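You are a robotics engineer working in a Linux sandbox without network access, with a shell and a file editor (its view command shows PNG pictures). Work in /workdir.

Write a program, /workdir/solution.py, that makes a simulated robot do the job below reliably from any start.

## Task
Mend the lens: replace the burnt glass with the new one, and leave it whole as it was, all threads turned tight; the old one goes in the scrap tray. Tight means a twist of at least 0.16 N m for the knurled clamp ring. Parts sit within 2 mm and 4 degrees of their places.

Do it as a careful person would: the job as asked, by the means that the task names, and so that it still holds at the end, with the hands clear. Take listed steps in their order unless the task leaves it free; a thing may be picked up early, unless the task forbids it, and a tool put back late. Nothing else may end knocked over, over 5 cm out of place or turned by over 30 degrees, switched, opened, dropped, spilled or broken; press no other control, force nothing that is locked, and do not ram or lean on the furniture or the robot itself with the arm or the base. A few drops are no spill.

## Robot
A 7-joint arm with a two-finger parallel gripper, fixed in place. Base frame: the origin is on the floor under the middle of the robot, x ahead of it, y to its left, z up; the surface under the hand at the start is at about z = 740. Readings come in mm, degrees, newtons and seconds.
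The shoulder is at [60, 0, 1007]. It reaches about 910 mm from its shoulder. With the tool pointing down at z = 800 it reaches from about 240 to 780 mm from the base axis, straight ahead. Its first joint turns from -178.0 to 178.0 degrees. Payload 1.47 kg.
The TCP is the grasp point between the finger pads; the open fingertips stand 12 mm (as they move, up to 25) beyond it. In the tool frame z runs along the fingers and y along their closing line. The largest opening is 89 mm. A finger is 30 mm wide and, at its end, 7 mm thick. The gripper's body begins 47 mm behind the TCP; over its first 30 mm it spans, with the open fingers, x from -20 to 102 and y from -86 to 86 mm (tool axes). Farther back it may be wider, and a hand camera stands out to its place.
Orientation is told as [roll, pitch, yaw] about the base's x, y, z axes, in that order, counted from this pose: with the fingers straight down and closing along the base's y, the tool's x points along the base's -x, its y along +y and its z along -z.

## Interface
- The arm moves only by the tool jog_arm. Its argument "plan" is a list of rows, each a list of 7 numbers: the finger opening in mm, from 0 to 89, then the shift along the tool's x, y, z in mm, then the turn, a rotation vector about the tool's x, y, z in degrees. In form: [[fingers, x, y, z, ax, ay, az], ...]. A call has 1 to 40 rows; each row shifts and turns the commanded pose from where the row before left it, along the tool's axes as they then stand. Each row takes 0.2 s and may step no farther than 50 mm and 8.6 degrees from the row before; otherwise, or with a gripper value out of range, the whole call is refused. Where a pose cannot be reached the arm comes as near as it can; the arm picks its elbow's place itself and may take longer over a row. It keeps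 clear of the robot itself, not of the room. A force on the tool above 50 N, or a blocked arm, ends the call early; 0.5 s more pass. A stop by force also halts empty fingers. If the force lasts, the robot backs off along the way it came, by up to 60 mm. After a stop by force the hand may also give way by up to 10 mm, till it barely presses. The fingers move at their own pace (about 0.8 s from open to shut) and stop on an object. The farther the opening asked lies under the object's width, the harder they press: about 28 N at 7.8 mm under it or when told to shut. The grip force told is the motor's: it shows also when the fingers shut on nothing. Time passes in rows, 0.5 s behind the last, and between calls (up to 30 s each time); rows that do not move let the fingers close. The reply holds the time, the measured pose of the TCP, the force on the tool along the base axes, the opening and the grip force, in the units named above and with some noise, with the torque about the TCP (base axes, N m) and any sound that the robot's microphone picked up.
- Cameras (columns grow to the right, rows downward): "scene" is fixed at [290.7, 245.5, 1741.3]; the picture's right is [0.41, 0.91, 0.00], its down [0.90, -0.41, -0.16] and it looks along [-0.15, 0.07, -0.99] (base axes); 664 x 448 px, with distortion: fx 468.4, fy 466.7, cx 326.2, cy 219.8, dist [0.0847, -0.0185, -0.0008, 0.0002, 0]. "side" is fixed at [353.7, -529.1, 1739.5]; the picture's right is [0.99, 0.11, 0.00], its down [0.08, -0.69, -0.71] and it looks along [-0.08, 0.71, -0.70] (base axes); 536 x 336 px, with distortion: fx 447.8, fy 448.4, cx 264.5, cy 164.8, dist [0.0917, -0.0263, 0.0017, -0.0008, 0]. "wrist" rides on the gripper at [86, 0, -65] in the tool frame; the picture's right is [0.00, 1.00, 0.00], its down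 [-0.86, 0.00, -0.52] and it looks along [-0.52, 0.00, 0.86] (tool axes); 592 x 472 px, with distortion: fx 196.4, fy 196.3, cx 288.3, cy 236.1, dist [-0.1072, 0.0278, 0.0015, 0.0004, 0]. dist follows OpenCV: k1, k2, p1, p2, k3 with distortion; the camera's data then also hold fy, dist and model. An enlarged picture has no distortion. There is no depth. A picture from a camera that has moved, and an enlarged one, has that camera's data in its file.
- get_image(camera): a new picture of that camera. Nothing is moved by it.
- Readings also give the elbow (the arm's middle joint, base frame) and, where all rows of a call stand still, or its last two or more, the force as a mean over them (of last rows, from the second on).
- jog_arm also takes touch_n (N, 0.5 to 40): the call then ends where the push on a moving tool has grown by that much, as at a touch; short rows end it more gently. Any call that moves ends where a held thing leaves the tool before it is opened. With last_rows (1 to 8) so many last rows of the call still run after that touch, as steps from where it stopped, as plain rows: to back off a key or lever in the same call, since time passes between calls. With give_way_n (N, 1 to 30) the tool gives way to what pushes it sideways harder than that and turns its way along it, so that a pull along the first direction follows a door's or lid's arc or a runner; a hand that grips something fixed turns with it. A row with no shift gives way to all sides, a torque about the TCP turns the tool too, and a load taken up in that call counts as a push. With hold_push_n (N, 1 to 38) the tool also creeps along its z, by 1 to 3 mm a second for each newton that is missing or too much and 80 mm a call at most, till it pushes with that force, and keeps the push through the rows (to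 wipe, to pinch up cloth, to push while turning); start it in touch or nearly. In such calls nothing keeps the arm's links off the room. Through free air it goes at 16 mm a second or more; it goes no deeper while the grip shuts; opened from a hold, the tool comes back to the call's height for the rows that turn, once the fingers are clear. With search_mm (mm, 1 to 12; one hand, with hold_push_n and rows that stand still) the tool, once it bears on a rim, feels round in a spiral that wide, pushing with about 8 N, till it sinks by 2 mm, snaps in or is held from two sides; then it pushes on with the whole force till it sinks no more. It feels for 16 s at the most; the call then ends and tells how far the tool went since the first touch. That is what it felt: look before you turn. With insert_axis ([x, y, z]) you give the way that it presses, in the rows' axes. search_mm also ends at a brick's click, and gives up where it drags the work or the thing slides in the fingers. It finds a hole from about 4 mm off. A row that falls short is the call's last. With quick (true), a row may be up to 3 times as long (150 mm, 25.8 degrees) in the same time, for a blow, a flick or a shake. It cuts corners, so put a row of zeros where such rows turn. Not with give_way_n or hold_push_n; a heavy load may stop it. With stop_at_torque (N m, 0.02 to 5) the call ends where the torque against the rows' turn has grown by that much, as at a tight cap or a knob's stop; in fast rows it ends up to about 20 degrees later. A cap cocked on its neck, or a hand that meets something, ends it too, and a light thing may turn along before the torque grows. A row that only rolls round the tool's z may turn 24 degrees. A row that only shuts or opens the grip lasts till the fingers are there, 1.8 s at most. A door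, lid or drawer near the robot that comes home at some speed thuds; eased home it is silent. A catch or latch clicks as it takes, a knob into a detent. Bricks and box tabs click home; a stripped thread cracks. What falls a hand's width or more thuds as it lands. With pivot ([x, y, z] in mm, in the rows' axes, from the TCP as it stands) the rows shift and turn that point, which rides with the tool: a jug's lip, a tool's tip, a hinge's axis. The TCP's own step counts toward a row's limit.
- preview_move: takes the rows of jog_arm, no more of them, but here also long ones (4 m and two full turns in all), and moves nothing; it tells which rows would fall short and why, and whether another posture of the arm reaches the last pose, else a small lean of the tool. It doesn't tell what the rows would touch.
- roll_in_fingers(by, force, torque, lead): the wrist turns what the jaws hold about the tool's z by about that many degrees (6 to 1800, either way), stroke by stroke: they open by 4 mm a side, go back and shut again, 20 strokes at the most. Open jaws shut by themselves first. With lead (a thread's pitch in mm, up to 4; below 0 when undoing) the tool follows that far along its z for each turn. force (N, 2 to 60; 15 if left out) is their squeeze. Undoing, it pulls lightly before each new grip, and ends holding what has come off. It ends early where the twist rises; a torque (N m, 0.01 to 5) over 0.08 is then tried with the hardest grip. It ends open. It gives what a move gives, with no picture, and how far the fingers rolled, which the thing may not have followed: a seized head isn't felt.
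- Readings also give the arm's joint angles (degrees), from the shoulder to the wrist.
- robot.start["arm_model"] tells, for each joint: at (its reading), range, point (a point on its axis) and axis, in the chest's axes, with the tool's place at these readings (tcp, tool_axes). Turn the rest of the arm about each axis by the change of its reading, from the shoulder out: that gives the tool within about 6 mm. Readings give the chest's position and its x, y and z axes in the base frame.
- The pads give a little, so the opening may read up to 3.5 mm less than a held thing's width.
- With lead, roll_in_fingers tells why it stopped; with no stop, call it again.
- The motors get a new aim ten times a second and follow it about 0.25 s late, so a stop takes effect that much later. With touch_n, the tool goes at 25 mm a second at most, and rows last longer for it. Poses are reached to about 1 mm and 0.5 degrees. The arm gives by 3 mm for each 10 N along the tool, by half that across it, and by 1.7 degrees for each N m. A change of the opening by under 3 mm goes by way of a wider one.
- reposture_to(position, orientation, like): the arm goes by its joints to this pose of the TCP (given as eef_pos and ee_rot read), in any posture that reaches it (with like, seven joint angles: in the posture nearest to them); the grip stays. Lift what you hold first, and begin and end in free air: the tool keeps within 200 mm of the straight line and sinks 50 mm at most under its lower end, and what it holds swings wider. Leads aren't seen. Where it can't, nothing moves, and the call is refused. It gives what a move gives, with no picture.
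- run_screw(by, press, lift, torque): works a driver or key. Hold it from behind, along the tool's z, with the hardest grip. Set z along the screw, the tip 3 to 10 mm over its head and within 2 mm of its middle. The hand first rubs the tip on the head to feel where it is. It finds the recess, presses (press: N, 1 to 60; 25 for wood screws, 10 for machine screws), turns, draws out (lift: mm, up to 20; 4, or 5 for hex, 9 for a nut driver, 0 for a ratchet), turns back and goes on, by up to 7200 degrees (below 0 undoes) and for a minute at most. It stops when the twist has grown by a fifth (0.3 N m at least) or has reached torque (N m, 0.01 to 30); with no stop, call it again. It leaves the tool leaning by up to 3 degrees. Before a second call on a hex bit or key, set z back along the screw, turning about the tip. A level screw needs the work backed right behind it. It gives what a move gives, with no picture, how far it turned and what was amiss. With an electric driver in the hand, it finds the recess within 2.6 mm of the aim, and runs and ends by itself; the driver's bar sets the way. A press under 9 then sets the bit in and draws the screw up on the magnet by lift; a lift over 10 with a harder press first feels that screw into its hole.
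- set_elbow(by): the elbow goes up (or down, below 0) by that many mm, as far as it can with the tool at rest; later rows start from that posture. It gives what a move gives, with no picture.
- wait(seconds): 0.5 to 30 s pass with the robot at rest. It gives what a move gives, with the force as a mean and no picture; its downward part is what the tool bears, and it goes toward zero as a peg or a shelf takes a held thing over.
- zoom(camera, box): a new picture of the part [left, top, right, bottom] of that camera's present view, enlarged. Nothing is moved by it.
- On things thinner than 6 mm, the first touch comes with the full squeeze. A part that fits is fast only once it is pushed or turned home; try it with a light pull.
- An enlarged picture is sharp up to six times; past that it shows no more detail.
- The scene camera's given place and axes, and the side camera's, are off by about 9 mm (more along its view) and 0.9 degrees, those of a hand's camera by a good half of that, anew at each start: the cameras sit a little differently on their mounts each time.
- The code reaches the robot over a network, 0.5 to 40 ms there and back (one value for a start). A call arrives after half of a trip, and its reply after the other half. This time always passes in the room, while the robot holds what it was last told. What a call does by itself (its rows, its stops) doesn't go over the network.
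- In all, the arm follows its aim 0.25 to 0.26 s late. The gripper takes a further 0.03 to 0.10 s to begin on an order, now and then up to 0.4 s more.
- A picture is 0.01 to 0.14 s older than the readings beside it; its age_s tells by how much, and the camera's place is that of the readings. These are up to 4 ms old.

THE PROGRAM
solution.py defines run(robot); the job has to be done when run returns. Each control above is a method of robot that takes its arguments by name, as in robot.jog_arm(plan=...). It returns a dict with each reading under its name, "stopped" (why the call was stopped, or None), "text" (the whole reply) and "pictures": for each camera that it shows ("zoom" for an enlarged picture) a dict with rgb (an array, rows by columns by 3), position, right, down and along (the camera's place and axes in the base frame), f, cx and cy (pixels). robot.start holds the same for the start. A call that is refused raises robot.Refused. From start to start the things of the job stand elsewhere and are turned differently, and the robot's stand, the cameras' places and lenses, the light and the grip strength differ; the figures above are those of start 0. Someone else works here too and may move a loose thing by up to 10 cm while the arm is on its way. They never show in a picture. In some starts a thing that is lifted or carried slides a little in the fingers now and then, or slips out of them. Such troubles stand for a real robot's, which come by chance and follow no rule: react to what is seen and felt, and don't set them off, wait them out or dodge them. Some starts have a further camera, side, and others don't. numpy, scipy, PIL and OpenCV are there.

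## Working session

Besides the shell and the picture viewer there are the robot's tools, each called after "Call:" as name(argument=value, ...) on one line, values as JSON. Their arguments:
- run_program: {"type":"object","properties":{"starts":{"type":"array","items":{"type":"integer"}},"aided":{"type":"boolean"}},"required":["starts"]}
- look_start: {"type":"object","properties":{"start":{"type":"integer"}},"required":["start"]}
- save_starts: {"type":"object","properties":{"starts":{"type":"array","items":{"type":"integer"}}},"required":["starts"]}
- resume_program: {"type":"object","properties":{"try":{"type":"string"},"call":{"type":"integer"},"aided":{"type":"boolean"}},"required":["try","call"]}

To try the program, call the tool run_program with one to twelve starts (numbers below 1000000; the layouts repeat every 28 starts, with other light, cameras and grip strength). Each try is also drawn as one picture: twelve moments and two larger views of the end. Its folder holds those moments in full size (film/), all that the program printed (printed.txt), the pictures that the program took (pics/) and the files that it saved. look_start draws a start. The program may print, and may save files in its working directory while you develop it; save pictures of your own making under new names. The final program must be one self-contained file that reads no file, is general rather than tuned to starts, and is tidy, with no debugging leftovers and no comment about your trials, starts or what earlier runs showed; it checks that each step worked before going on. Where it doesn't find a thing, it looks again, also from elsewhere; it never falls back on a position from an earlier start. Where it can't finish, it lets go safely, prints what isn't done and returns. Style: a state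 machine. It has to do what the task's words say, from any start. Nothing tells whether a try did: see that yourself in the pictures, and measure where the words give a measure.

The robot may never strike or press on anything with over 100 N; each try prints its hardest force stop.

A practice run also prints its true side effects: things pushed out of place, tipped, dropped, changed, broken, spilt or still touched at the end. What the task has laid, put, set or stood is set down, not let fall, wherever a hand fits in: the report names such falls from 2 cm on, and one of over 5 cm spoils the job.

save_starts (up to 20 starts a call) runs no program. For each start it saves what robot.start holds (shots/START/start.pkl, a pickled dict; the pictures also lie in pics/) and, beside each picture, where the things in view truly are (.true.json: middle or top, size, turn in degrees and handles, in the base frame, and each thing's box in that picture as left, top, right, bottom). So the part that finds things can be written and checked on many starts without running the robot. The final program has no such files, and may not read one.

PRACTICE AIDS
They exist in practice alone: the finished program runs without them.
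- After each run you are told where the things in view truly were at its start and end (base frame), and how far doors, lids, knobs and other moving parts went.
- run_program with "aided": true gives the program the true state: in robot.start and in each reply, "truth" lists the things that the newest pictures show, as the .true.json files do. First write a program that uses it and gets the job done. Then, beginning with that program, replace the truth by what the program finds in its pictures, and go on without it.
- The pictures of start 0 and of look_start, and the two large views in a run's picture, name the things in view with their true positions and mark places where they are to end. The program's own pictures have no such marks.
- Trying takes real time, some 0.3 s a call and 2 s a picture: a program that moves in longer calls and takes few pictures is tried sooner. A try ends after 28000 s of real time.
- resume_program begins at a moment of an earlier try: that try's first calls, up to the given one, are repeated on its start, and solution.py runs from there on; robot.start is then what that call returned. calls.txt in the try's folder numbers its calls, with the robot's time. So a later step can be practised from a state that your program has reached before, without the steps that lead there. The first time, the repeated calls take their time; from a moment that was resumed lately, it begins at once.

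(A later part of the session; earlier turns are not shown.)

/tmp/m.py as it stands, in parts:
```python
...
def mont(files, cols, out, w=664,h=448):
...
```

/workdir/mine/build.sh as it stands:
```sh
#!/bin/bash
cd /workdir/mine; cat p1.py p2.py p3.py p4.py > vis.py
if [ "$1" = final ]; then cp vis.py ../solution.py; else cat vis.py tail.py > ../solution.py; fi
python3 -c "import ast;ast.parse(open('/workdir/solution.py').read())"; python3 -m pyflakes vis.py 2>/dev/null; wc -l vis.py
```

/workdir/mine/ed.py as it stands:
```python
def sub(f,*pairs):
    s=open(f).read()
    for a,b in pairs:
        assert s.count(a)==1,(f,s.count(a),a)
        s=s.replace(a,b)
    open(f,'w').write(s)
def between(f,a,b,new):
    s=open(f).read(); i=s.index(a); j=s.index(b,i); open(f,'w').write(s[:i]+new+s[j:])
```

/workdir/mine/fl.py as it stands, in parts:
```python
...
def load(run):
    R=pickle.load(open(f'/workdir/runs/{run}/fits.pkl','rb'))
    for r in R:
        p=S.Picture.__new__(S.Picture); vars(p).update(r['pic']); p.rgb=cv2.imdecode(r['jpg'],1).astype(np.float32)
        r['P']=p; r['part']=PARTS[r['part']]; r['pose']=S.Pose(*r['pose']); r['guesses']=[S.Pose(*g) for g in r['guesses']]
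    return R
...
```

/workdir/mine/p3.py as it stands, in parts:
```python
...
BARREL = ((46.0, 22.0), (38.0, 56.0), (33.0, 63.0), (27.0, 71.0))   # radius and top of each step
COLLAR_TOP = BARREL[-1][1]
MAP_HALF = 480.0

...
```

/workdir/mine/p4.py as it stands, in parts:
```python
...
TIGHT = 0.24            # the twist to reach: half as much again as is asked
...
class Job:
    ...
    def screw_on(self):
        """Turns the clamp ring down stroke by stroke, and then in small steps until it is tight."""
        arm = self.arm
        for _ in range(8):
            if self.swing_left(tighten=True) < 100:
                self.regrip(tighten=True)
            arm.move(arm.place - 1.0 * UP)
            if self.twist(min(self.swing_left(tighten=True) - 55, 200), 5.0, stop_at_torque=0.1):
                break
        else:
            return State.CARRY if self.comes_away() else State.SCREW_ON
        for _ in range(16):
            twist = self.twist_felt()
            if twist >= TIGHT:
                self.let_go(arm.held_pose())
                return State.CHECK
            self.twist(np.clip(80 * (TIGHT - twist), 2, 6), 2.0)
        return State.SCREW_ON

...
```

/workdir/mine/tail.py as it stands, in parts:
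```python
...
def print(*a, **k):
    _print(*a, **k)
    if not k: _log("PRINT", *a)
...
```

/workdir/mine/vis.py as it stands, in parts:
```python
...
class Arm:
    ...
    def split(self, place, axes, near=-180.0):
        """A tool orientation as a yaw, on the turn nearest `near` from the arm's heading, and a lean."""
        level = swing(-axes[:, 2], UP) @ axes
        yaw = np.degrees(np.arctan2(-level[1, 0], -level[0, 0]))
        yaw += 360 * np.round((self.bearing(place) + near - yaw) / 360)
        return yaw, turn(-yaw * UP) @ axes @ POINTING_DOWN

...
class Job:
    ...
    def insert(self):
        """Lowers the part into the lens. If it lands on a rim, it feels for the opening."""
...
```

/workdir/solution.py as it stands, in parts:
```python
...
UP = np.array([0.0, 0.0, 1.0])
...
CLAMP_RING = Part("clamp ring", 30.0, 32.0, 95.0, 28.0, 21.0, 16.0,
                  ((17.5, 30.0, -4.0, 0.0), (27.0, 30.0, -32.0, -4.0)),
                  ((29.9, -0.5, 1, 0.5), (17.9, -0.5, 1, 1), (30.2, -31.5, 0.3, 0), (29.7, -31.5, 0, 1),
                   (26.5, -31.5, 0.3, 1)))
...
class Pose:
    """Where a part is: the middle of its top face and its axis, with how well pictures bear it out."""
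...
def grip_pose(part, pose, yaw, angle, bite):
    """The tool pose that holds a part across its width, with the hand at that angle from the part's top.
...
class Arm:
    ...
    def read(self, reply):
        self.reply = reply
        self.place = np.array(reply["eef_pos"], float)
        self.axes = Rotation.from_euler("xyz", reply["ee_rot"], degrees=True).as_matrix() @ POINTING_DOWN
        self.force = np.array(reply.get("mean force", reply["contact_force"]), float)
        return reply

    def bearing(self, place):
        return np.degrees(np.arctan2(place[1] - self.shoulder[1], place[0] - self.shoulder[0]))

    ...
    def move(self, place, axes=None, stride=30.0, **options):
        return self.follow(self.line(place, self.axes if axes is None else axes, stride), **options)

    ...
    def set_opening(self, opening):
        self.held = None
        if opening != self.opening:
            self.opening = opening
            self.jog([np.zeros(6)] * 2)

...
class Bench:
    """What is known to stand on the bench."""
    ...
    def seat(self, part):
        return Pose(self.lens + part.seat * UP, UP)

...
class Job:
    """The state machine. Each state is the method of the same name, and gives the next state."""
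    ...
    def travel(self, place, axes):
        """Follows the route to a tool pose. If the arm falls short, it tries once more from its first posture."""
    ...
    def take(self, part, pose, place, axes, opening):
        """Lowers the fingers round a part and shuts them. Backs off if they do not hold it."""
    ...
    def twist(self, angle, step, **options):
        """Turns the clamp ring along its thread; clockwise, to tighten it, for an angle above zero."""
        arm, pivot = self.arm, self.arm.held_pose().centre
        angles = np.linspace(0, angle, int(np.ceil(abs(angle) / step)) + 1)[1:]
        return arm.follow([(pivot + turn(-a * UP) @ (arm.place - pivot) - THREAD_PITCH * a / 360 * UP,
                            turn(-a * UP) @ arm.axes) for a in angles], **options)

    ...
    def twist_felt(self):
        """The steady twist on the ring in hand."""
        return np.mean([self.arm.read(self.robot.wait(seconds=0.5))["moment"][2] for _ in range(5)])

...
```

```bash
cd /workdir; ls runs/033_start15/pics | grep png | tr '\n' ' '; echo; cat mine/m.py; python3 - <<'E'
import glob,cv2,numpy as np,os
tiles=[]
for d in sorted(glob.glob('/workdir/runs/033_*')):
    z=sorted(glob.glob(d+'/pics/*_zoom.png'))
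    row=[cv2.resize(cv2.imread(f),(200,160),interpolation=cv2.INTER_AREA) for f in z[-2:]]
    t=np.hstack(row); cv2.putText(t,d.split('start')[1],(4,18),0,0.6,(0,255,255),2); tiles.append(t)
cv2.imwrite('/workdir/mine/a.png',np.vstack([np.hstack(tiles[i:i+3]) for i in range(0,12,3)]))
E
```

```text
000_scene.png 000_side.png 000_wrist.png 003_wrist.png 004_zoom.png 006_zoom.png 009_zoom.png 011_zoom.png 014_zoom.png 016_zoom.png 018_zoom.png 030_wrist.png 031_zoom.png 036_zoom.png 097_wrist.png 100_zoom.png 107_zoom.png 110_zoom.png 120_wrist.png 123_zoom.png 129_zoom.png 132_zoom.png 139_wrist.png 141_zoom.png 147_zoom.png 150_zoom.png 157_zoom.png 167_zoom.png 169_zoom.png 170_zoom.png 174_wrist.png 175_zoom.png 178_zoom.png 180_zoom.png 183_zoom.png 191_zoom.png 210_zoom.png 214_zoom.png 225_wrist.png 226_zoom.png 230_zoom.png 233_zoom.png 236_zoom.png 248_zoom.png 315_zoom.png 318_wrist.png 319_zoom.png 
import cv2, numpy as np, sys
def mont(files, cols, out, w=664,h=448):
    ims=[]
    for f in files:
        im=cv2.imread(f)
        if im is None: im=np.zeros((h,w,3),np.uint8)
        s=min(w/im.shape[1],h/im.shape[0])
        im=cv2.resize(im,None,fx=s,fy=s,interpolation=cv2.INTER_AREA if s<1 else cv2.INTER_CUBIC)
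        c=np.zeros((h,w,3),np.uint8); c[:im.shape[0],:im.shape[1]]=im[:h,:w]
        cv2.putText(c,f[-32:],(4,14),0,0.45,(0,255,255),1)
        ims.append(c)
    while len(ims)%cols: ims.append(np.zeros((h,w,3),np.uint8))
    cv2.imwrite(out,np.vstack([np.hstack(ims[i:i+cols]) for i in range(0,len(ims),cols)]))
if __name__=='__main__':
    out,cols,w,h=sys.argv[1],int(sys.argv[2]),int(sys.argv[3]),int(sys.argv[4])
    mont(sys.argv[5:],cols,out,w,h)
```

View /workdir/mine/a.png

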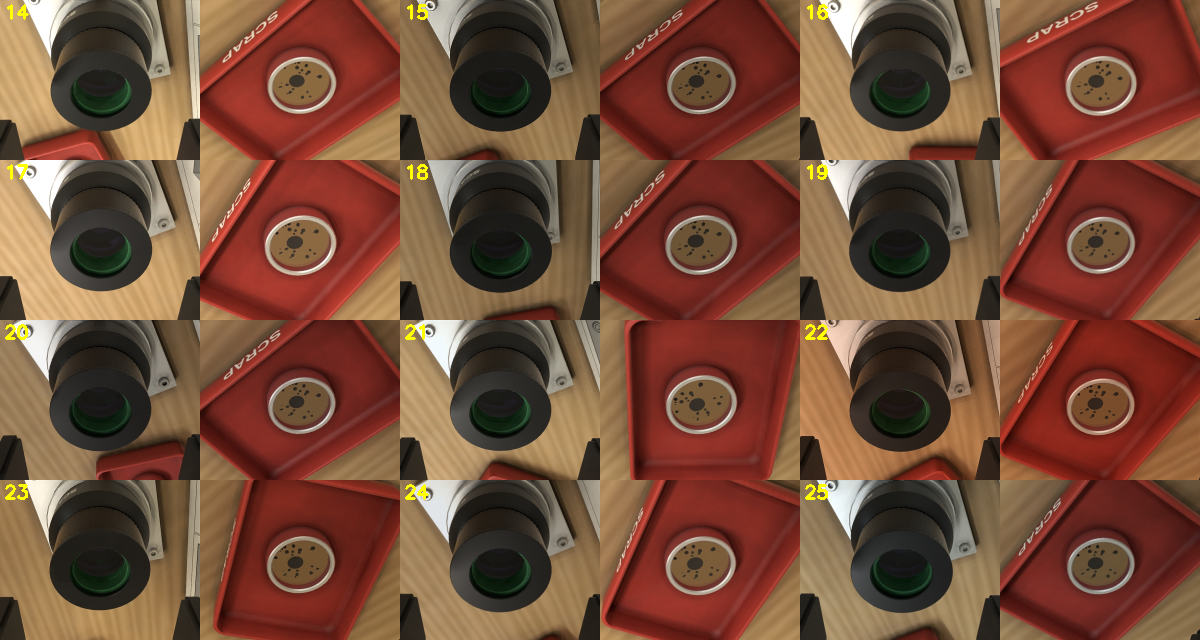

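```bash
cd /workdir; ls runs/033_start14/pics | grep png | tr '\n' ' '; python3 - <<'E'
import glob,sys; sys.path.insert(0,'/workdir/mine')
from m import mont
p='runs/033_start15/pics/'
w=sorted(glob.glob('runs/033_start14/pics/*_wrist.png'))
mont([w[-3],w[-2],p+'139_wrist.png',p+'174_wrist.png',p+'214_zoom.png',p+'225_wrist.png',p+'226_zoom.png',p+'233_zoom.png'],4,'mine/a.png',370,295)
E
```

```text
000_scene.png 000_side.png 000_wrist.png 003_wrist.png 004_zoom.png 006_zoom.png 009_zoom.png 011_zoom.png 014_zoom.png 016_zoom.png 019_zoom.png 032_wrist.png 033_zoom.png 038_zoom.png 091_wrist.png 094_zoom.png 101_zoom.png 104_zoom.png 115_wrist.png 118_zoom.png 124_zoom.png 127_zoom.png 134_wrist.png 136_zoom.png 142_zoom.png 145_zoom.png 151_zoom.png 165_zoom.png 167_zoom.png 168_zoom.png 171_wrist.png 172_zoom.png 176_zoom.png 178_zoom.png 180_zoom.png 189_zoom.png 204_zoom.png 207_zoom.png 214_zoom.png 293_zoom.png 296_wrist.png 297_zoom.png 
```

View /workdir/mine/a.png

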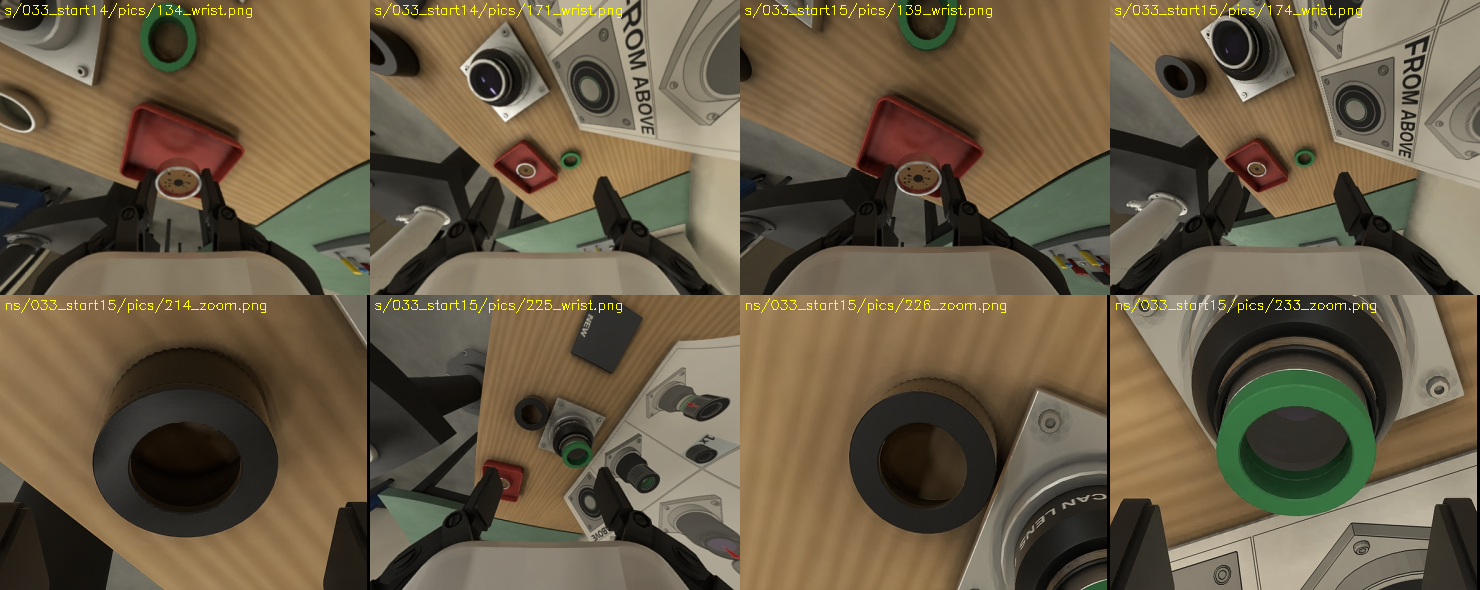

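```bash
cd /workdir; tail -1 runs/033_start15/calls.txt; tail -1 runs/033_start22/calls.txt; cat > mine/probe.py <<'E'


def run(robot):
    """dev probe: how tight is the ring left?"""
    r0 = robot.get_image(camera="wrist")
    def truth(r):
        return next((t for t in r.get("truth") or [] if t["name"] == "knurled clamp ring"), None)
    class P:
        def __init__(s):
            import pickle
            s.start = {**pickle.load(open("/workdir/mine/start_any.pkl", "rb")), **{k: v for k, v in robot.start.items() if k != "pictures"}, **robot.wait(seconds=0.5)}
            s.start["pictures"] = r0["pictures"]; s.Refused = robot.Refused
        def __getattr__(s, n): return getattr(robot, n)
    job = Job(P()); arm = job.arm
    top = np.array([*LENS, 835.0]); job.bench = Bench(top); pose = Pose(top, UP)
    place, axes = grip_pose(CLAMP_RING, pose, arm.bearing(top) - 150, 0, 21)
    arm.move(np.append(arm.place[:2], 930)); arm.move(np.append(place[:2], 930), axes); arm.move(place + 50 * UP, axes)
    print("held", job.take(CLAMP_RING, pose, place, axes, 74))
    y0 = None
    for k in range(7):
        tw = job.twist_felt(); t = truth(robot.get_image(camera="wrist")); y0 = t["yaw"] if y0 is None else y0
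        print(f"twist {tw:.3f}  ring turned {y0 - t['yaw']:.1f}  hand yaw {arm.yaw:.1f}")
        if tw > 0.3: break
        job.twist(1.0, 1.0)
    arm.set_opening(74)
E
ls shots | head -3; cp shots/$(ls shots | head -1)/start.pkl mine/start_any.pkl; (cat mine/final_v1.py mine/probe.py; echo "LENS = (258.0, 513.0)") > solution.py
```

```text
280 540.1 s zoom
256 485.3 s zoom
0
1
10
```

Call:
resume_program(try="033_start15", call=280, aided=true)

```text
start 15: the program ran to its end; ended at 589 s after 59 calls; force stops 0; side effects: none; picture: runs/034_start15/film.png
truly, at the start (base frame, mm): new glass middle [178.0, 611.0, 752.0], turned -43.0 degrees; green thrust ring middle [258.0, 513.0, 824.0], turned -45.0 degrees; knurled clamp ring middle [258.0, 513.0, 819.0], turned -45.0 degrees; burnt glass middle [258.0, 513.0, 814.0], turned -45.0 degrees; lens scrap top [325.0, 295.0, 744.0], turned -39.0 degrees; rubber pad middle [124.0, 619.0, 744.0], turned -45.0 degrees
truly, at the end (base frame, mm): new glass middle [257.0, 512.0, 814.0], turned -42.0 degrees; green thrust ring middle [257.0, 512.0, 824.0], turned -36.0 degrees; knurled clamp ring middle [258.0, 513.0, 820.0], turned 123.0 degrees; burnt glass middle [322.0, 295.0, 751.0], turned -159.0 degrees; lens scrap top [325.0, 295.0, 744.0], turned -39.0 degrees; lens leaflet middle [388.0, 640.0, 873.0], turned -47.0 degrees; rubber pad middle [124.0, 619.0, 744.0], turned -45.0 degrees; scrap tray middle [325.0, 295.0, 752.0], turned -39.0 degrees
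held True
twist -0.024  ring turned 0.0  hand yaw -81.1
twist -0.006  ring turned 1.0  hand yaw -82.1
twist 0.030  ring turned 2.0  hand yaw -83.1
twist -0.014  ring turned 3.0  hand yaw -84.1
twist 0.012  ring turned 4.0  hand yaw -85.1
twist 0.002  ring turned 5.0  hand yaw -86.1
twist 0.018  ring turned 6.0  hand yaw -87.1
```

```bash
cd /workdir; cat > mine/probe.py <<'E'


def run(robot):
    """dev probe: the whole job, then how tight is the ring left?"""
    def yaw():
        return next(t for t in robot.get_image(camera="wrist")["truth"] if t["name"] == "knurled clamp ring")["yaw"]
    job = Job(robot); job.run(); arm = job.arm
    robot.wait(seconds=20)
    pose = job.bench.seat(CLAMP_RING)
    place, axes = grip_pose(CLAMP_RING, pose, arm.bearing(pose.centre) - 150, 0, 21)
    arm.set_opening(74); job.travel(place + 50 * UP, axes); y0 = yaw()
    print("held", job.take(CLAMP_RING, pose, place, axes, 74))
    out = []
    for k in range(14):
        tw = job.twist_felt(); out.append(f"{tw:.2f}/{(y0 - yaw() + 180) % 360 - 180:.0f}")
        if tw > 0.27: break
        job.twist(1.0, 1.0)
    print("twist/ring turned:", *out)
    arm.set_opening(74); arm.move(arm.place + 60 * UP)
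E
cat mine/final_v1.py mine/probe.py > solution.py
```

```text
(no output)
```

Call:
run_program(starts=[203,204,205], aided=true)

```text
start 203: the program ran to its end; ended at 558 s after 310 calls; force stops 0; side effects: none; picture: runs/035_start203/film.png
truly, at the start (base frame, mm): new glass middle [166.0, 688.0, 753.0], turned -46.0 degrees; green thrust ring middle [364.0, 619.0, 824.0], turned -45.0 degrees; knurled clamp ring middle [364.0, 619.0, 819.0], turned -45.0 degrees; burnt glass middle [364.0, 619.0, 814.0], turned -45.0 degrees; lens scrap top [593.0, 417.0, 744.0], turned -56.0 degrees; scrap tray middle [593.0, 417.0, 752.0], turned -56.0 degrees
truly, at the end (base frame, mm): new glass middle [364.0, 619.0, 814.0], turned -44.0 degrees; green thrust ring middle [365.0, 619.0, 824.0], turned -45.0 degrees; knurled clamp ring middle [364.0, 619.0, 819.0], turned -14.0 degrees; burnt glass middle [592.0, 419.0, 751.0], turned -179.0 degrees; lens scrap top [593.0, 417.0, 744.0], turned -56.0 degrees; lens leaflet middle [469.0, 751.0, 873.0], turned -46.0 degrees; rubber pad middle [218.0, 695.0, 744.0], turned -50.0 degrees; scrap tray middle [593.0, 417.0, 752.0], turned -56.0 degrees
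The clamp ring is set aside.
The thrust ring is set aside.
The burnt glass is laid in the scrap tray.
The new glass is fitted to the lens.
The thrust ring is fitted to the lens.
The clamp ring is fitted to the lens.
The lens is mended.
held True
twist/ring turned: -0.02/0 0.26/1 0.25/1 0.27/1 0.24/2 0.25/2 0.18/2 0.29/3

start 204: the program ran to its end; ended at 559 s after 286 calls; force stops 0; side effects: none; picture: runs/035_start204/film.png
truly, at the start (base frame, mm): new glass middle [102.0, 514.0, 747.0], turned -47.0 degrees; green thrust ring middle [364.0, 407.0, 824.0], turned -45.0 degrees; knurled clamp ring middle [364.0, 407.0, 819.0], turned -45.0 degrees; burnt glass middle [364.0, 407.0, 814.0], turned -45.0 degrees; lens scrap top [495.0, 185.0, 744.0], turned -52.0 degrees; rubber pad middle [230.0, 513.0, 744.0], turned -45.0 degrees; lens leaflet middle [515.0, 504.0, 873.0], turned -43.0 degrees; scrap tray middle [495.0, 185.0, 752.0], turned -52.0 degrees
truly, at the end (base frame, mm): new glass middle [364.0, 406.0, 814.0], turned -46.0 degrees; green thrust ring middle [364.0, 407.0, 824.0], turned -45.0 degrees; knurled clamp ring middle [364.0, 407.0, 819.0], turned -129.0 degrees; burnt glass middle [496.0, 184.0, 751.0], turned -165.0 degrees; lens scrap top [495.0, 185.0, 744.0], turned -52.0 degrees; lens leaflet middle [515.0, 504.0, 873.0], turned -43.0 degrees; rubber pad middle [230.0, 513.0, 744.0], turned -45.0 degrees; scrap tray middle [495.0, 185.0, 752.0], turned -52.0 degrees
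The clamp ring is set aside.
The thrust ring is set aside.
The burnt glass is laid in the scrap tray.
The new glass is fitted to the lens.
The thrust ring is fitted to the lens.
The clamp ring is fitted to the lens.
The lens is mended.
held True
twist/ring turned: 0.02/0 0.28/1

start 205: the program ran to its end; ended at 570 s after 329 calls; force stops 0; side effects: none; picture: runs/035_start205/film.png
truly, at the start (base frame, mm): new glass middle [153.0, 550.0, 752.0], turned -37.0 degrees; green thrust ring middle [293.0, 477.0, 824.0], turned -45.0 degrees; knurled clamp ring middle [293.0, 477.0, 819.0], turned -45.0 degrees; burnt glass middle [293.0, 477.0, 814.0], turned -45.0 degrees; lens scrap top [523.0, 289.0, 744.0], turned -29.0 degrees; scrap tray middle [523.0, 289.0, 752.0], turned -29.0 degrees; lens leaflet middle [397.0, 636.0, 873.0], turned -42.0 degrees
truly, at the end (base frame, mm): new glass middle [294.0, 478.0, 814.0], turned -39.0 degrees; green thrust ring middle [294.0, 477.0, 824.0], turned -45.0 degrees; knurled clamp ring middle [293.0, 477.0, 819.0], turned -112.0 degrees; burnt glass middle [523.0, 290.0, 751.0], turned -150.0 degrees; lens scrap top [523.0, 289.0, 744.0], turned -29.0 degrees; lens leaflet middle [397.0, 636.0, 873.0], turned -42.0 degrees; rubber pad middle [183.0, 603.0, 744.0], turned -71.0 degrees; scrap tray middle [523.0, 289.0, 752.0], turned -29.0 degrees
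The clamp ring is set aside.
The thrust ring is set aside.
The burnt glass is laid in the scrap tray.
The new glass is fitted to the lens.
The thrust ring is fitted to the lens.
The clamp ring is fitted to the lens.
The lens is mended.
held True
twist/ring turned: -0.01/0 0.27/0 0.24/1 0.26/2 0.25/2 0.26/3 0.24/4 0.28/5
```

```bash
cd /workdir; cp mine/final_v1.py solution.py; md5sum solution.py runs/033_start14/solution.py
```

```text
9782e055fa4a2f7630730ee5362d5faa  solution.py
9782e055fa4a2f7630730ee5362d5faa  runs/033_start14/solution.py
```

Call:
run_program(starts=[26,27], aided=false)

```text
start 26: the program ran to its end; ended at 506 s after 270 calls; force stops 0; side effects: none; picture: runs/036_start26/film.png
truly, at the start (base frame, mm): new glass middle [246.0, 314.0, 747.0], turned 136.0 degrees; green thrust ring middle [258.0, 442.0, 824.0], turned -45.0 degrees; knurled clamp ring middle [258.0, 442.0, 819.0], turned -45.0 degrees; burnt glass middle [258.0, 442.0, 814.0], turned -45.0 degrees; lens scrap top [399.0, 227.0, 744.0], turned -59.0 degrees; lens leaflet middle [426.0, 517.0, 873.0], turned -50.0 degrees; scrap tray middle [399.0, 227.0, 752.0], turned -59.0 degrees; rubber pad middle [124.0, 548.0, 744.0], turned -45.0 degrees
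truly, at the end (base frame, mm): new glass middle [258.0, 442.0, 814.0], turned 136.0 degrees; green thrust ring middle [258.0, 442.0, 824.0], turned -45.0 degrees; knurled clamp ring middle [258.0, 442.0, 819.0], turned -108.0 degrees; burnt glass middle [399.0, 229.0, 751.0], turned -179.0 degrees; lens scrap top [399.0, 227.0, 744.0], turned -59.0 degrees; scrap tray middle [399.0, 227.0, 752.0], turned -59.0 degrees; lens leaflet middle [426.0, 517.0, 873.0], turned -50.0 degrees
The clamp ring is set aside.
The thrust ring is set aside.
The burnt glass is laid in the scrap tray.
The new glass is fitted to the lens.
The thrust ring is fitted to the lens.
The clamp ring is fitted to the lens.
The lens is mended.

start 27: the program ran to its end; ended at 486 s after 262 calls; force stops 0; side effects: none; picture: runs/036_start27/film.png
truly, at the start (base frame, mm): new glass middle [57.0, 557.0, 747.0], turned -86.0 degrees; green thrust ring middle [293.0, 477.0, 824.0], turned -45.0 degrees; knurled clamp ring middle [293.0, 477.0, 819.0], turned -45.0 degrees; burnt glass middle [293.0, 477.0, 814.0], turned -45.0 degrees; lens scrap top [477.0, 252.0, 744.0], turned -57.0 degrees; rubber pad middle [159.0, 583.0, 744.0], turned -45.0 degrees; lens leaflet middle [371.0, 633.0, 873.0], turned -38.0 degrees
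truly, at the end (base frame, mm): new glass middle [293.0, 477.0, 814.0], turned -87.0 degrees; green thrust ring middle [294.0, 478.0, 824.0], turned -44.0 degrees; knurled clamp ring middle [293.0, 477.0, 819.0], turned -73.0 degrees; burnt glass middle [475.0, 253.0, 751.0], turned -178.0 degrees; lens scrap top [477.0, 252.0, 744.0], turned -57.0 degrees; scrap tray middle [477.0, 252.0, 752.0], turned -57.0 degrees; lens leaflet middle [371.0, 633.0, 873.0], turned -38.0 degrees
The clamp ring is set aside.
The thrust ring is set aside.
The burnt glass is laid in the scrap tray.
The new glass is fitted to the lens.
The thrust ring is fitted to the lens.
The clamp ring is fitted to the lens.
The lens is mended.
```

```bash
cd /workdir; python3 - <<'E'
import glob,sys; sys.path.insert(0,'/workdir/mine')
from m import mont
f=[]
for s in (26,27):
    f+=sorted(glob.glob(f'runs/036_start{s}/pics/*_zoom.png'))[-2:]+sorted(glob.glob(f'runs/036_start{s}/film/*.png'))[-1:]
mont(f,3,'mine/a.png',380,290)
E
md5sum solution.py; python3 -m pyflakes solution.py
```

```text
9782e055fa4a2f7630730ee5362d5faa  solution.py
python3.13: No module named pyflakes
```

View /workdir/mine/a.png

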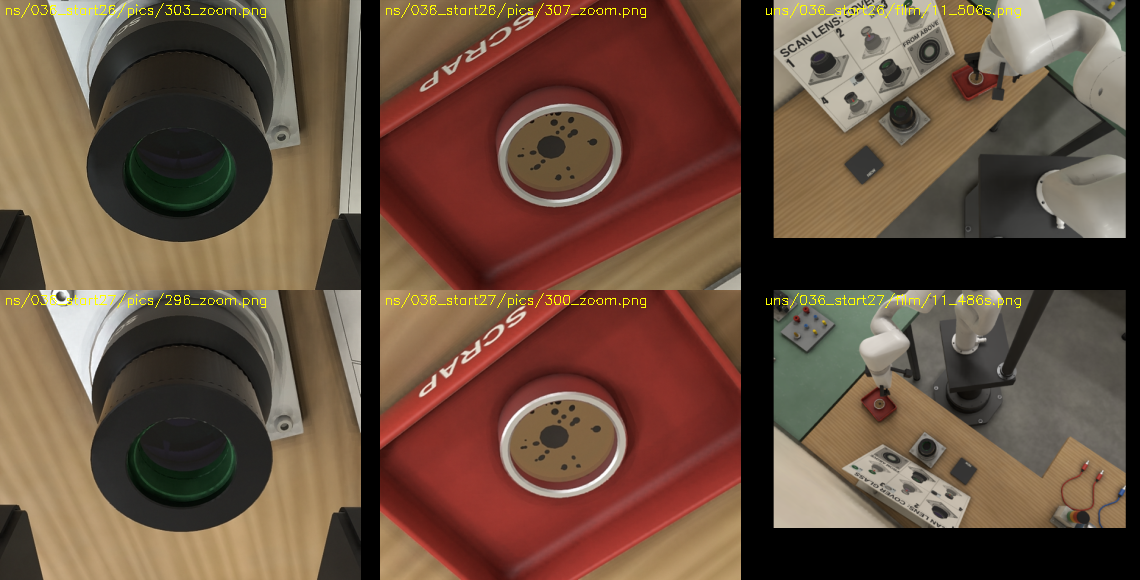

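```bash
cd /workdir; python3 - <<'E'
import ast,re
src=open('solution.py').read(); t=ast.parse(src)
names=set()
for n in ast.walk(t):
    if isinstance(n,(ast.FunctionDef,ast.ClassDef)): names.add(n.name)
    elif isinstance(n,(ast.Import,ast.ImportFrom)): names|={a.asname or a.name for a in n.names}
    elif isinstance(n,ast.Name) and isinstance(n.ctx,ast.Store): names.add(n.id)
    elif isinstance(n,ast.Attribute) and isinstance(n.ctx,ast.Store): names.add(n.attr)
states={s.lower() for s in re.findall(r'(\w+) = auto\(\)',src)}
print('used once:',[x for x in names-states if len(re.findall(r'\b'+x+r'\b',src))<2])
print('long lines:',sum(len(l)>120 for l in src.split('\n')),'| file access:',re.findall(r'\b(open|load|imread|imwrite)\(',src))
E
```

```text
used once: ['COLLAR_TOP']
long lines: 0 | file access: []
```

```bash
cd /workdir/mine; python3 - <<'E'
from ed import sub
sub('p3.py',('COLLAR_TOP = BARREL[-1][1]\n',''))
sub('p4.py',('''            if twist >= TIGHT:
''','''            if twist >= TIGHT:
                print(f"The clamp ring is tight at {twist:.2f} N m.")
'''))
E
./build.sh final; cp ../solution.py final_v2.py; diff final_v1.py final_v2.py; python3 - <<'E'
import ast
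t=ast.parse(open('/workdir/solution.py').read())
st={(n.id if isinstance(n,ast.Name) else n.attr) for n in ast.walk(t) if isinstance(n,(ast.Name,ast.Attribute)) and isinstance(n.ctx,ast.Store)}
st|={a.arg for n in ast.walk(t) if isinstance(n,ast.arguments) for a in n.args}
ld={(n.id if isinstance(n,ast.Name) else n.attr) for n in ast.walk(t) if isinstance(n,(ast.Name,ast.Attribute)) and isinstance(n.ctx,ast.Load)}
print('never read:',st-ld)
E
md5sum ../solution.py
```

```text
1548 vis.py
748d747
< COLLAR_TOP = BARREL[-1][1]
1380a1380
>                 print(f"The clamp ring is tight at {twist:.2f} N m.")
never read: {'_'}
3c1803a627341096fe0fa226fa6c79ef  ../solution.py
```

Call:
run_program(starts=[701,703,706,709,712,715,716,718,721,724,725,727], aided=false)

```text
start 701: the program ran to its end; ended at 486 s after 249 calls; force stops 0; side effects: none; picture: runs/037_start701/film.png
truly, at the start (base frame, mm): new glass middle [98.0, 655.0, 752.0], turned 87.0 degrees; green thrust ring middle [223.0, 477.0, 824.0], turned -45.0 degrees; knurled clamp ring middle [223.0, 477.0, 819.0], turned -45.0 degrees; burnt glass middle [223.0, 477.0, 814.0], turned -45.0 degrees; lens scrap top [273.0, 272.0, 744.0], turned -48.0 degrees; scrap tray middle [273.0, 272.0, 752.0], turned -48.0 degrees
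truly, at the end (base frame, mm): new glass middle [223.0, 478.0, 814.0], turned 86.0 degrees; green thrust ring middle [223.0, 477.0, 824.0], turned -36.0 degrees; knurled clamp ring middle [223.0, 477.0, 819.0], turned 168.0 degrees; burnt glass middle [273.0, 275.0, 751.0], turned -45.0 degrees; lens scrap top [273.0, 272.0, 744.0], turned -48.0 degrees; scrap tray middle [273.0, 272.0, 752.0], turned -48.0 degrees; lens leaflet middle [353.0, 607.0, 873.0], turned -45.0 degrees; rubber pad middle [88.0, 583.0, 744.0], turned -45.0 degrees
The clamp ring is set aside.
The thrust ring is set aside.
The burnt glass is laid in the scrap tray.
The new glass is fitted to the lens.
The thrust ring is set aside.
The new glass is fitted to the lens.
The thrust ring is fitted to the lens.
The clamp ring is tight at 0.25 N m.
The clamp ring is fitted to the lens.
The lens is mended.

start 703: the program ran to its end; ended at 462 s after 237 calls; force stops 0; side effects: none; picture: runs/037_start703/film.png
truly, at the start (base frame, mm): new glass middle [249.0, 527.0, 747.0], turned -143.0 degrees; green thrust ring middle [329.0, 583.0, 824.0], turned -45.0 degrees; knurled clamp ring middle [329.0, 583.0, 819.0], turned -45.0 degrees; burnt glass middle [329.0, 583.0, 814.0], turned -45.0 degrees; lens scrap top [447.0, 411.0, 744.0], turned -74.0 degrees; rubber pad middle [194.0, 689.0, 744.0], turned -45.0 degrees
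truly, at the end (base frame, mm): new glass middle [329.0, 584.0, 814.0], turned -141.0 degrees; green thrust ring middle [329.0, 583.0, 824.0], turned -44.0 degrees; knurled clamp ring middle [329.0, 583.0, 819.0], turned 152.0 degrees; burnt glass middle [447.0, 411.0, 751.0], turned -45.0 degrees; lens scrap top [447.0, 411.0, 744.0], turned -74.0 degrees; scrap tray middle [447.0, 411.0, 752.0], turned -74.0 degrees; lens leaflet middle [411.0, 762.0, 873.0], turned -43.0 degrees; rubber pad middle [194.0, 689.0, 744.0], turned -45.0 degrees
The clamp ring is set aside.
The thrust ring is set aside.
The burnt glass is laid in the scrap tray.
The new glass is fitted to the lens.
The thrust ring is fitted to the lens.
The clamp ring is tight at 0.25 N m.
The clamp ring is fitted to the lens.
The lens is mended.

start 706: the program ran to its end; ended at 494 s after 264 calls; force stops 0; side effects: none; picture: runs/037_start706/film.png
truly, at the start (base frame, mm): new glass middle [509.0, 410.0, 747.0], turned 71.0 degrees; green thrust ring middle [435.0, 548.0, 824.0], turned -45.0 degrees; knurled clamp ring middle [435.0, 548.0, 819.0], turned -45.0 degrees; burnt glass middle [435.0, 548.0, 814.0], turned -45.0 degrees; lens scrap top [671.0, 399.0, 744.0], turned -60.0 degrees; rubber pad middle [301.0, 654.0, 744.0], turned -45.0 degrees
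truly, at the end (base frame, mm): new glass middle [434.0, 548.0, 814.0], turned 65.0 degrees; green thrust ring middle [435.0, 548.0, 824.0], turned -49.0 degrees; knurled clamp ring middle [435.0, 548.0, 819.0], turned -35.0 degrees; burnt glass middle [660.0, 395.0, 751.0], turned 161.0 degrees; lens scrap top [671.0, 399.0, 744.0], turned -60.0 degrees; scrap tray middle [671.0, 399.0, 752.0], turned -60.0 degrees; lens leaflet middle [531.0, 703.0, 873.0], turned -42.0 degrees
The clamp ring is set aside.
The thrust ring is set aside.
The burnt glass is laid in the scrap tray.
The new glass is fitted to the lens.
The thrust ring is fitted to the lens.
The clamp ring is tight at 0.25 N m.
The clamp ring is fitted to the lens.
The lens is mended.

start 709: the program ran to its end; ended at 503 s after 272 calls; force stops 0; side effects: none; picture: runs/037_start709/film.png
truly, at the start (base frame, mm): new glass middle [153.0, 550.0, 752.0], turned -37.0 degrees; green thrust ring middle [293.0, 477.0, 824.0], turned -45.0 degrees; knurled clamp ring middle [293.0, 477.0, 819.0], turned -45.0 degrees; burnt glass middle [293.0, 477.0, 814.0], turned -45.0 degrees; lens scrap top [523.0, 289.0, 744.0], turned -29.0 degrees; rubber pad middle [183.0, 603.0, 744.0], turned -71.0 degrees
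truly, at the end (base frame, mm): new glass middle [293.0, 478.0, 814.0], turned -40.0 degrees; green thrust ring middle [293.0, 478.0, 824.0], turned -45.0 degrees; knurled clamp ring middle [293.0, 477.0, 819.0], turned -86.0 degrees; burnt glass middle [523.0, 289.0, 751.0], turned -150.0 degrees; lens scrap top [523.0, 289.0, 744.0], turned -29.0 degrees; scrap tray middle [523.0, 289.0, 752.0], turned -29.0 degrees; lens leaflet middle [397.0, 636.0, 873.0], turned -42.0 degrees
The clamp ring is set aside.
The thrust ring is set aside.
The burnt glass is laid in the scrap tray.
The new glass is fitted to the lens.
The thrust ring is fitted to the lens.
The clamp ring is tight at 0.24 N m.
The clamp ring is fitted to the lens.
The lens is mended.

start 712: the program ran to its end; ended at 505 s after 254 calls; force stops 0; side effects: none; picture: runs/037_start712/film.png
truly, at the start (base frame, mm): new glass middle [55.0, 641.0, 747.0], turned 72.0 degrees; green thrust ring middle [293.0, 477.0, 824.0], turned -45.0 degrees; knurled clamp ring middle [293.0, 477.0, 819.0], turned -45.0 degrees; burnt glass middle [293.0, 477.0, 814.0], turned -45.0 degrees; lens scrap top [418.0, 340.0, 744.0], turned -35.0 degrees; rubber pad middle [159.0, 583.0, 744.0], turned -45.0 degrees; scrap tray middle [418.0, 340.0, 752.0], turned -35.0 degrees; lens leaflet middle [455.0, 589.0, 873.0], turned -45.0 degrees
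truly, at the end (base frame, mm): new glass middle [293.0, 477.0, 814.0], turned 71.0 degrees; green thrust ring middle [293.0, 477.0, 824.0], turned -39.0 degrees; knurled clamp ring middle [293.0, 477.0, 819.0], turned 34.0 degrees; burnt glass middle [418.0, 342.0, 751.0], turned -165.0 degrees; lens scrap top [418.0, 340.0, 744.0], turned -35.0 degrees; scrap tray middle [418.0, 340.0, 752.0], turned -35.0 degrees; lens leaflet middle [455.0, 589.0, 873.0], turned -45.0 degrees; rubber pad middle [159.0, 583.0, 744.0], turned -45.0 degrees
The clamp ring is set aside.
The thrust ring slipped out of the fingers.
The thrust ring is set aside.
The burnt glass is laid in the scrap tray.
The new glass is fitted to the lens.
The thrust ring is fitted to the lens.
The clamp ring is tight at 0.25 N m.
The clamp ring is fitted to the lens.
The lens is mended.

start 715: the program ran to its end; ended at 466 s after 233 calls; force stops 0; side effects: none; picture: runs/037_start715/film.png
truly, at the start (base frame, mm): new glass middle [178.0, 611.0, 752.0], turned -43.0 degrees; green thrust ring middle [258.0, 513.0, 824.0], turned -45.0 degrees; knurled clamp ring middle [258.0, 513.0, 819.0], turned -45.0 degrees; burnt glass middle [258.0, 513.0, 814.0], turned -45.0 degrees; lens scrap top [325.0, 295.0, 744.0], turned -39.0 degrees; scrap tray middle [325.0, 295.0, 752.0], turned -39.0 degrees; lens leaflet middle [388.0, 640.0, 873.0], turned -47.0 degrees
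truly, at the end (base frame, mm): new glass middle [258.0, 512.0, 814.0], turned -43.0 degrees; green thrust ring middle [258.0, 513.0, 824.0], turned -45.0 degrees; knurled clamp ring middle [258.0, 513.0, 819.0], turned -122.0 degrees; burnt glass middle [324.0, 294.0, 751.0], turned -165.0 degrees; lens scrap top [325.0, 295.0, 744.0], turned -39.0 degrees; scrap tray middle [325.0, 295.0, 752.0], turned -39.0 degrees; lens leaflet middle [388.0, 640.0, 873.0], turned -47.0 degrees; rubber pad middle [124.0, 619.0, 744.0], turned -45.0 degrees
The clamp ring is set aside.
The thrust ring is set aside.
The burnt glass is laid in the scrap tray.
The new glass is fitted to the lens.
The thrust ring is fitted to the lens.
The clamp ring is tight at 0.27 N m.
The clamp ring is fitted to the lens.
The lens is mended.

start 716: the program ran to its end; ended at 466 s after 238 calls; force stops 0; side effects: none; picture: runs/037_start716/film.png
truly, at the start (base frame, mm): new glass middle [191.0, 433.0, 754.0], turned -115.0 degrees; green thrust ring middle [329.0, 442.0, 824.0], turned -45.0 degrees; knurled clamp ring middle [329.0, 442.0, 819.0], turned -45.0 degrees; burnt glass middle [329.0, 442.0, 814.0], turned -45.0 degrees; lens scrap top [468.0, 275.0, 744.0], turned -66.0 degrees; scrap tray middle [468.0, 275.0, 752.0], turned -66.0 degrees
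truly, at the end (base frame, mm): new glass middle [329.0, 442.0, 814.0], turned -114.0 degrees; green thrust ring middle [329.0, 442.0, 824.0], turned -45.0 degrees; knurled clamp ring middle [329.0, 442.0, 819.0], turned -131.0 degrees; burnt glass middle [468.0, 277.0, 751.0], turned -46.0 degrees; lens scrap top [468.0, 275.0, 744.0], turned -66.0 degrees; scrap tray middle [468.0, 275.0, 752.0], turned -66.0 degrees; rubber pad middle [186.0, 480.0, 744.0], turned -7.0 degrees; lens leaflet middle [403.0, 619.0, 873.0], turned -48.0 degrees
The clamp ring is set aside.
The thrust ring is set aside.
The burnt glass is laid in the scrap tray.
The new glass is fitted to the lens.
The thrust ring is fitted to the lens.
The clamp ring is tight at 0.26 N m.
The clamp ring is fitted to the lens.
The lens is mended.

start 718: the program ran to its end; ended at 767 s after 397 calls; force stops 0; side effects: none; picture: runs/037_start718/film.png
truly, at the start (base frame, mm): new glass middle [109.0, 537.0, 754.0], turned 160.0 degrees; green thrust ring middle [258.0, 442.0, 824.0], turned -45.0 degrees; knurled clamp ring middle [258.0, 442.0, 819.0], turned -45.0 degrees; burnt glass middle [258.0, 442.0, 814.0], turned -45.0 degrees; lens scrap top [418.0, 284.0, 744.0], turned -40.0 degrees; rubber pad middle [153.0, 531.0, 744.0], turned -37.0 degrees; lens leaflet middle [375.0, 578.0, 873.0], turned -44.0 degrees; scrap tray middle [418.0, 284.0, 752.0], turned -40.0 degrees
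truly, at the end (base frame, mm): new glass middle [258.0, 442.0, 814.0], turned 166.0 degrees; green thrust ring middle [258.0, 442.0, 824.0], turned -41.0 degrees; knurled clamp ring middle [258.0, 442.0, 819.0], turned 168.0 degrees; burnt glass middle [418.0, 284.0, 751.0], turned -164.0 degrees; lens scrap top [418.0, 284.0, 744.0], turned -40.0 degrees; scrap tray middle [418.0, 284.0, 752.0], turned -40.0 degrees; lens leaflet middle [375.0, 578.0, 873.0], turned -44.0 degrees; rubber pad middle [153.0, 531.0, 744.0], turned -37.0 degrees
The clamp ring is set aside.
The thrust ring is set aside.
The burnt glass is laid in the scrap tray.
The new glass is fitted to the lens.
The thrust ring is fitted to the lens.
The clamp ring slipped out of the fingers.
The clamp ring is set aside.
The thrust ring is fitted to the lens.
The clamp ring is tight at 0.24 N m.
The clamp ring is fitted to the lens.
The lens is mended.

start 721: the program ran to its end; ended at 613 s after 311 calls; force stops 3, the hardest at 50 N; side effects: none; picture: runs/037_start721/film.png
truly, at the start (base frame, mm): new glass middle [263.0, 649.0, 747.0], turned -133.0 degrees; green thrust ring middle [435.0, 477.0, 824.0], turned -45.0 degrees; knurled clamp ring middle [435.0, 477.0, 819.0], turned -45.0 degrees; burnt glass middle [435.0, 477.0, 814.0], turned -45.0 degrees; lens scrap top [531.0, 284.0, 744.0], turned -7.0 degrees; scrap tray middle [531.0, 284.0, 752.0], turned -7.0 degrees
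truly, at the end (base frame, mm): new glass middle [435.0, 478.0, 814.0], turned -122.0 degrees; green thrust ring middle [435.0, 477.0, 824.0], turned -45.0 degrees; knurled clamp ring middle [435.0, 477.0, 819.0], turned -137.0 degrees; burnt glass middle [531.0, 285.0, 751.0], turned -120.0 degrees; lens scrap top [531.0, 284.0, 744.0], turned -7.0 degrees; scrap tray middle [531.0, 284.0, 752.0], turned -7.0 degrees; lens leaflet middle [493.0, 653.0, 873.0], turned -44.0 degrees; rubber pad middle [301.0, 583.0, 744.0], turned -45.0 degrees
The clamp ring is set aside.
The thrust ring is set aside.
The burnt glass is laid in the scrap tray.
The new glass slipped out of the fingers.
The new glass is fitted to the lens.
The thrust ring is fitted to the lens.
The clamp ring slipped out of the fingers.
The clamp ring is set aside.
The thrust ring is fitted to the lens.
The clamp ring is tight at 0.27 N m.
The clamp ring is fitted to the lens.
The lens is mended.

start 724: the program ran to its end; ended at 486 s after 257 calls; force stops 0; side effects: none; picture: runs/037_start724/film.png
truly, at the start (base frame, mm): new glass middle [254.0, 510.0, 755.0], turned -72.0 degrees; green thrust ring middle [400.0, 442.0, 824.0], turned -45.0 degrees; knurled clamp ring middle [400.0, 442.0, 819.0], turned -45.0 degrees; burnt glass middle [400.0, 442.0, 814.0], turned -45.0 degrees; lens scrap top [538.0, 240.0, 744.0], turned -34.0 degrees; lens leaflet middle [537.0, 544.0, 873.0], turned -44.0 degrees; scrap tray middle [538.0, 240.0, 752.0], turned -34.0 degrees; rubber pad middle [234.0, 478.0, 744.0], turned -28.0 degrees
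truly, at the end (base frame, mm): new glass middle [399.0, 442.0, 814.0], turned -71.0 degrees; green thrust ring middle [400.0, 442.0, 824.0], turned -45.0 degrees; knurled clamp ring middle [400.0, 442.0, 819.0], turned -100.0 degrees; burnt glass middle [537.0, 242.0, 751.0], turned -155.0 degrees; lens scrap top [538.0, 240.0, 744.0], turned -34.0 degrees; scrap tray middle [538.0, 240.0, 752.0], turned -34.0 degrees; lens leaflet middle [537.0, 544.0, 873.0], turned -44.0 degrees; rubber pad middle [234.0, 478.0, 744.0], turned -28.0 degrees
The clamp ring is set aside.
The thrust ring is set aside.
The burnt glass is laid in the scrap tray.
The new glass is fitted to the lens.
The thrust ring is fitted to the lens.
The clamp ring is tight at 0.25 N m.
The clamp ring is fitted to the lens.
The lens is mended.

start 725: the program ran to its end; ended at 475 s after 243 calls; force stops 0; side effects: none; picture: runs/037_start725/film.png
truly, at the start (base frame, mm): new glass middle [319.0, 500.0, 747.0], turned -115.0 degrees; green thrust ring middle [435.0, 548.0, 824.0], turned -45.0 degrees; knurled clamp ring middle [435.0, 548.0, 819.0], turned -45.0 degrees; burnt glass middle [435.0, 548.0, 814.0], turned -45.0 degrees; lens scrap top [540.0, 356.0, 744.0], turned -37.0 degrees; scrap tray middle [540.0, 356.0, 752.0], turned -37.0 degrees; lens leaflet middle [553.0, 686.0, 873.0], turned -47.0 degrees
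truly, at the end (base frame, mm): new glass middle [435.0, 548.0, 814.0], turned -114.0 degrees; green thrust ring middle [435.0, 548.0, 824.0], turned -49.0 degrees; knurled clamp ring middle [435.0, 548.0, 819.0], turned 146.0 degrees; burnt glass middle [538.0, 356.0, 751.0], turned -150.0 degrees; lens scrap top [540.0, 356.0, 744.0], turned -37.0 degrees; scrap tray middle [540.0, 356.0, 752.0], turned -37.0 degrees; lens leaflet middle [553.0, 686.0, 873.0], turned -47.0 degrees; rubber pad middle [301.0, 654.0, 744.0], turned -45.0 degrees
The clamp ring is set aside.
The thrust ring is set aside.
The burnt glass is laid in the scrap tray.
The new glass is fitted to the lens.
The thrust ring is fitted to the lens.
The clamp ring is tight at 0.28 N m.
The clamp ring is fitted to the lens.
The lens is mended.

start 727: the program ran to its end; ended at 469 s after 234 calls; force stops 0; side effects: none; picture: runs/037_start727/film.png
truly, at the start (base frame, mm): new glass middle [57.0, 557.0, 747.0], turned -86.0 degrees; green thrust ring middle [293.0, 477.0, 824.0], turned -45.0 degrees; knurled clamp ring middle [293.0, 477.0, 819.0], turned -45.0 degrees; burnt glass middle [293.0, 477.0, 814.0], turned -45.0 degrees; lens scrap top [477.0, 252.0, 744.0], turned -57.0 degrees; scrap tray middle [477.0, 252.0, 752.0], turned -57.0 degrees
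truly, at the end (base frame, mm): new glass middle [294.0, 477.0, 814.0], turned -87.0 degrees; green thrust ring middle [294.0, 477.0, 824.0], turned -45.0 degrees; knurled clamp ring middle [293.0, 477.0, 819.0], turned -78.0 degrees; burnt glass middle [478.0, 254.0, 751.0], turned -180.0 degrees; lens scrap top [477.0, 252.0, 744.0], turned -57.0 degrees; scrap tray middle [477.0, 252.0, 752.0], turned -57.0 degrees; lens leaflet middle [371.0, 633.0, 873.0], turned -38.0 degrees
The clamp ring is set aside.
The thrust ring is set aside.
The burnt glass is laid in the scrap tray.
The new glass is fitted to the lens.
The thrust ring is fitted to the lens.
The clamp ring is tight at 0.26 N m.
The clamp ring is fitted to the lens.
The lens is mended.
```

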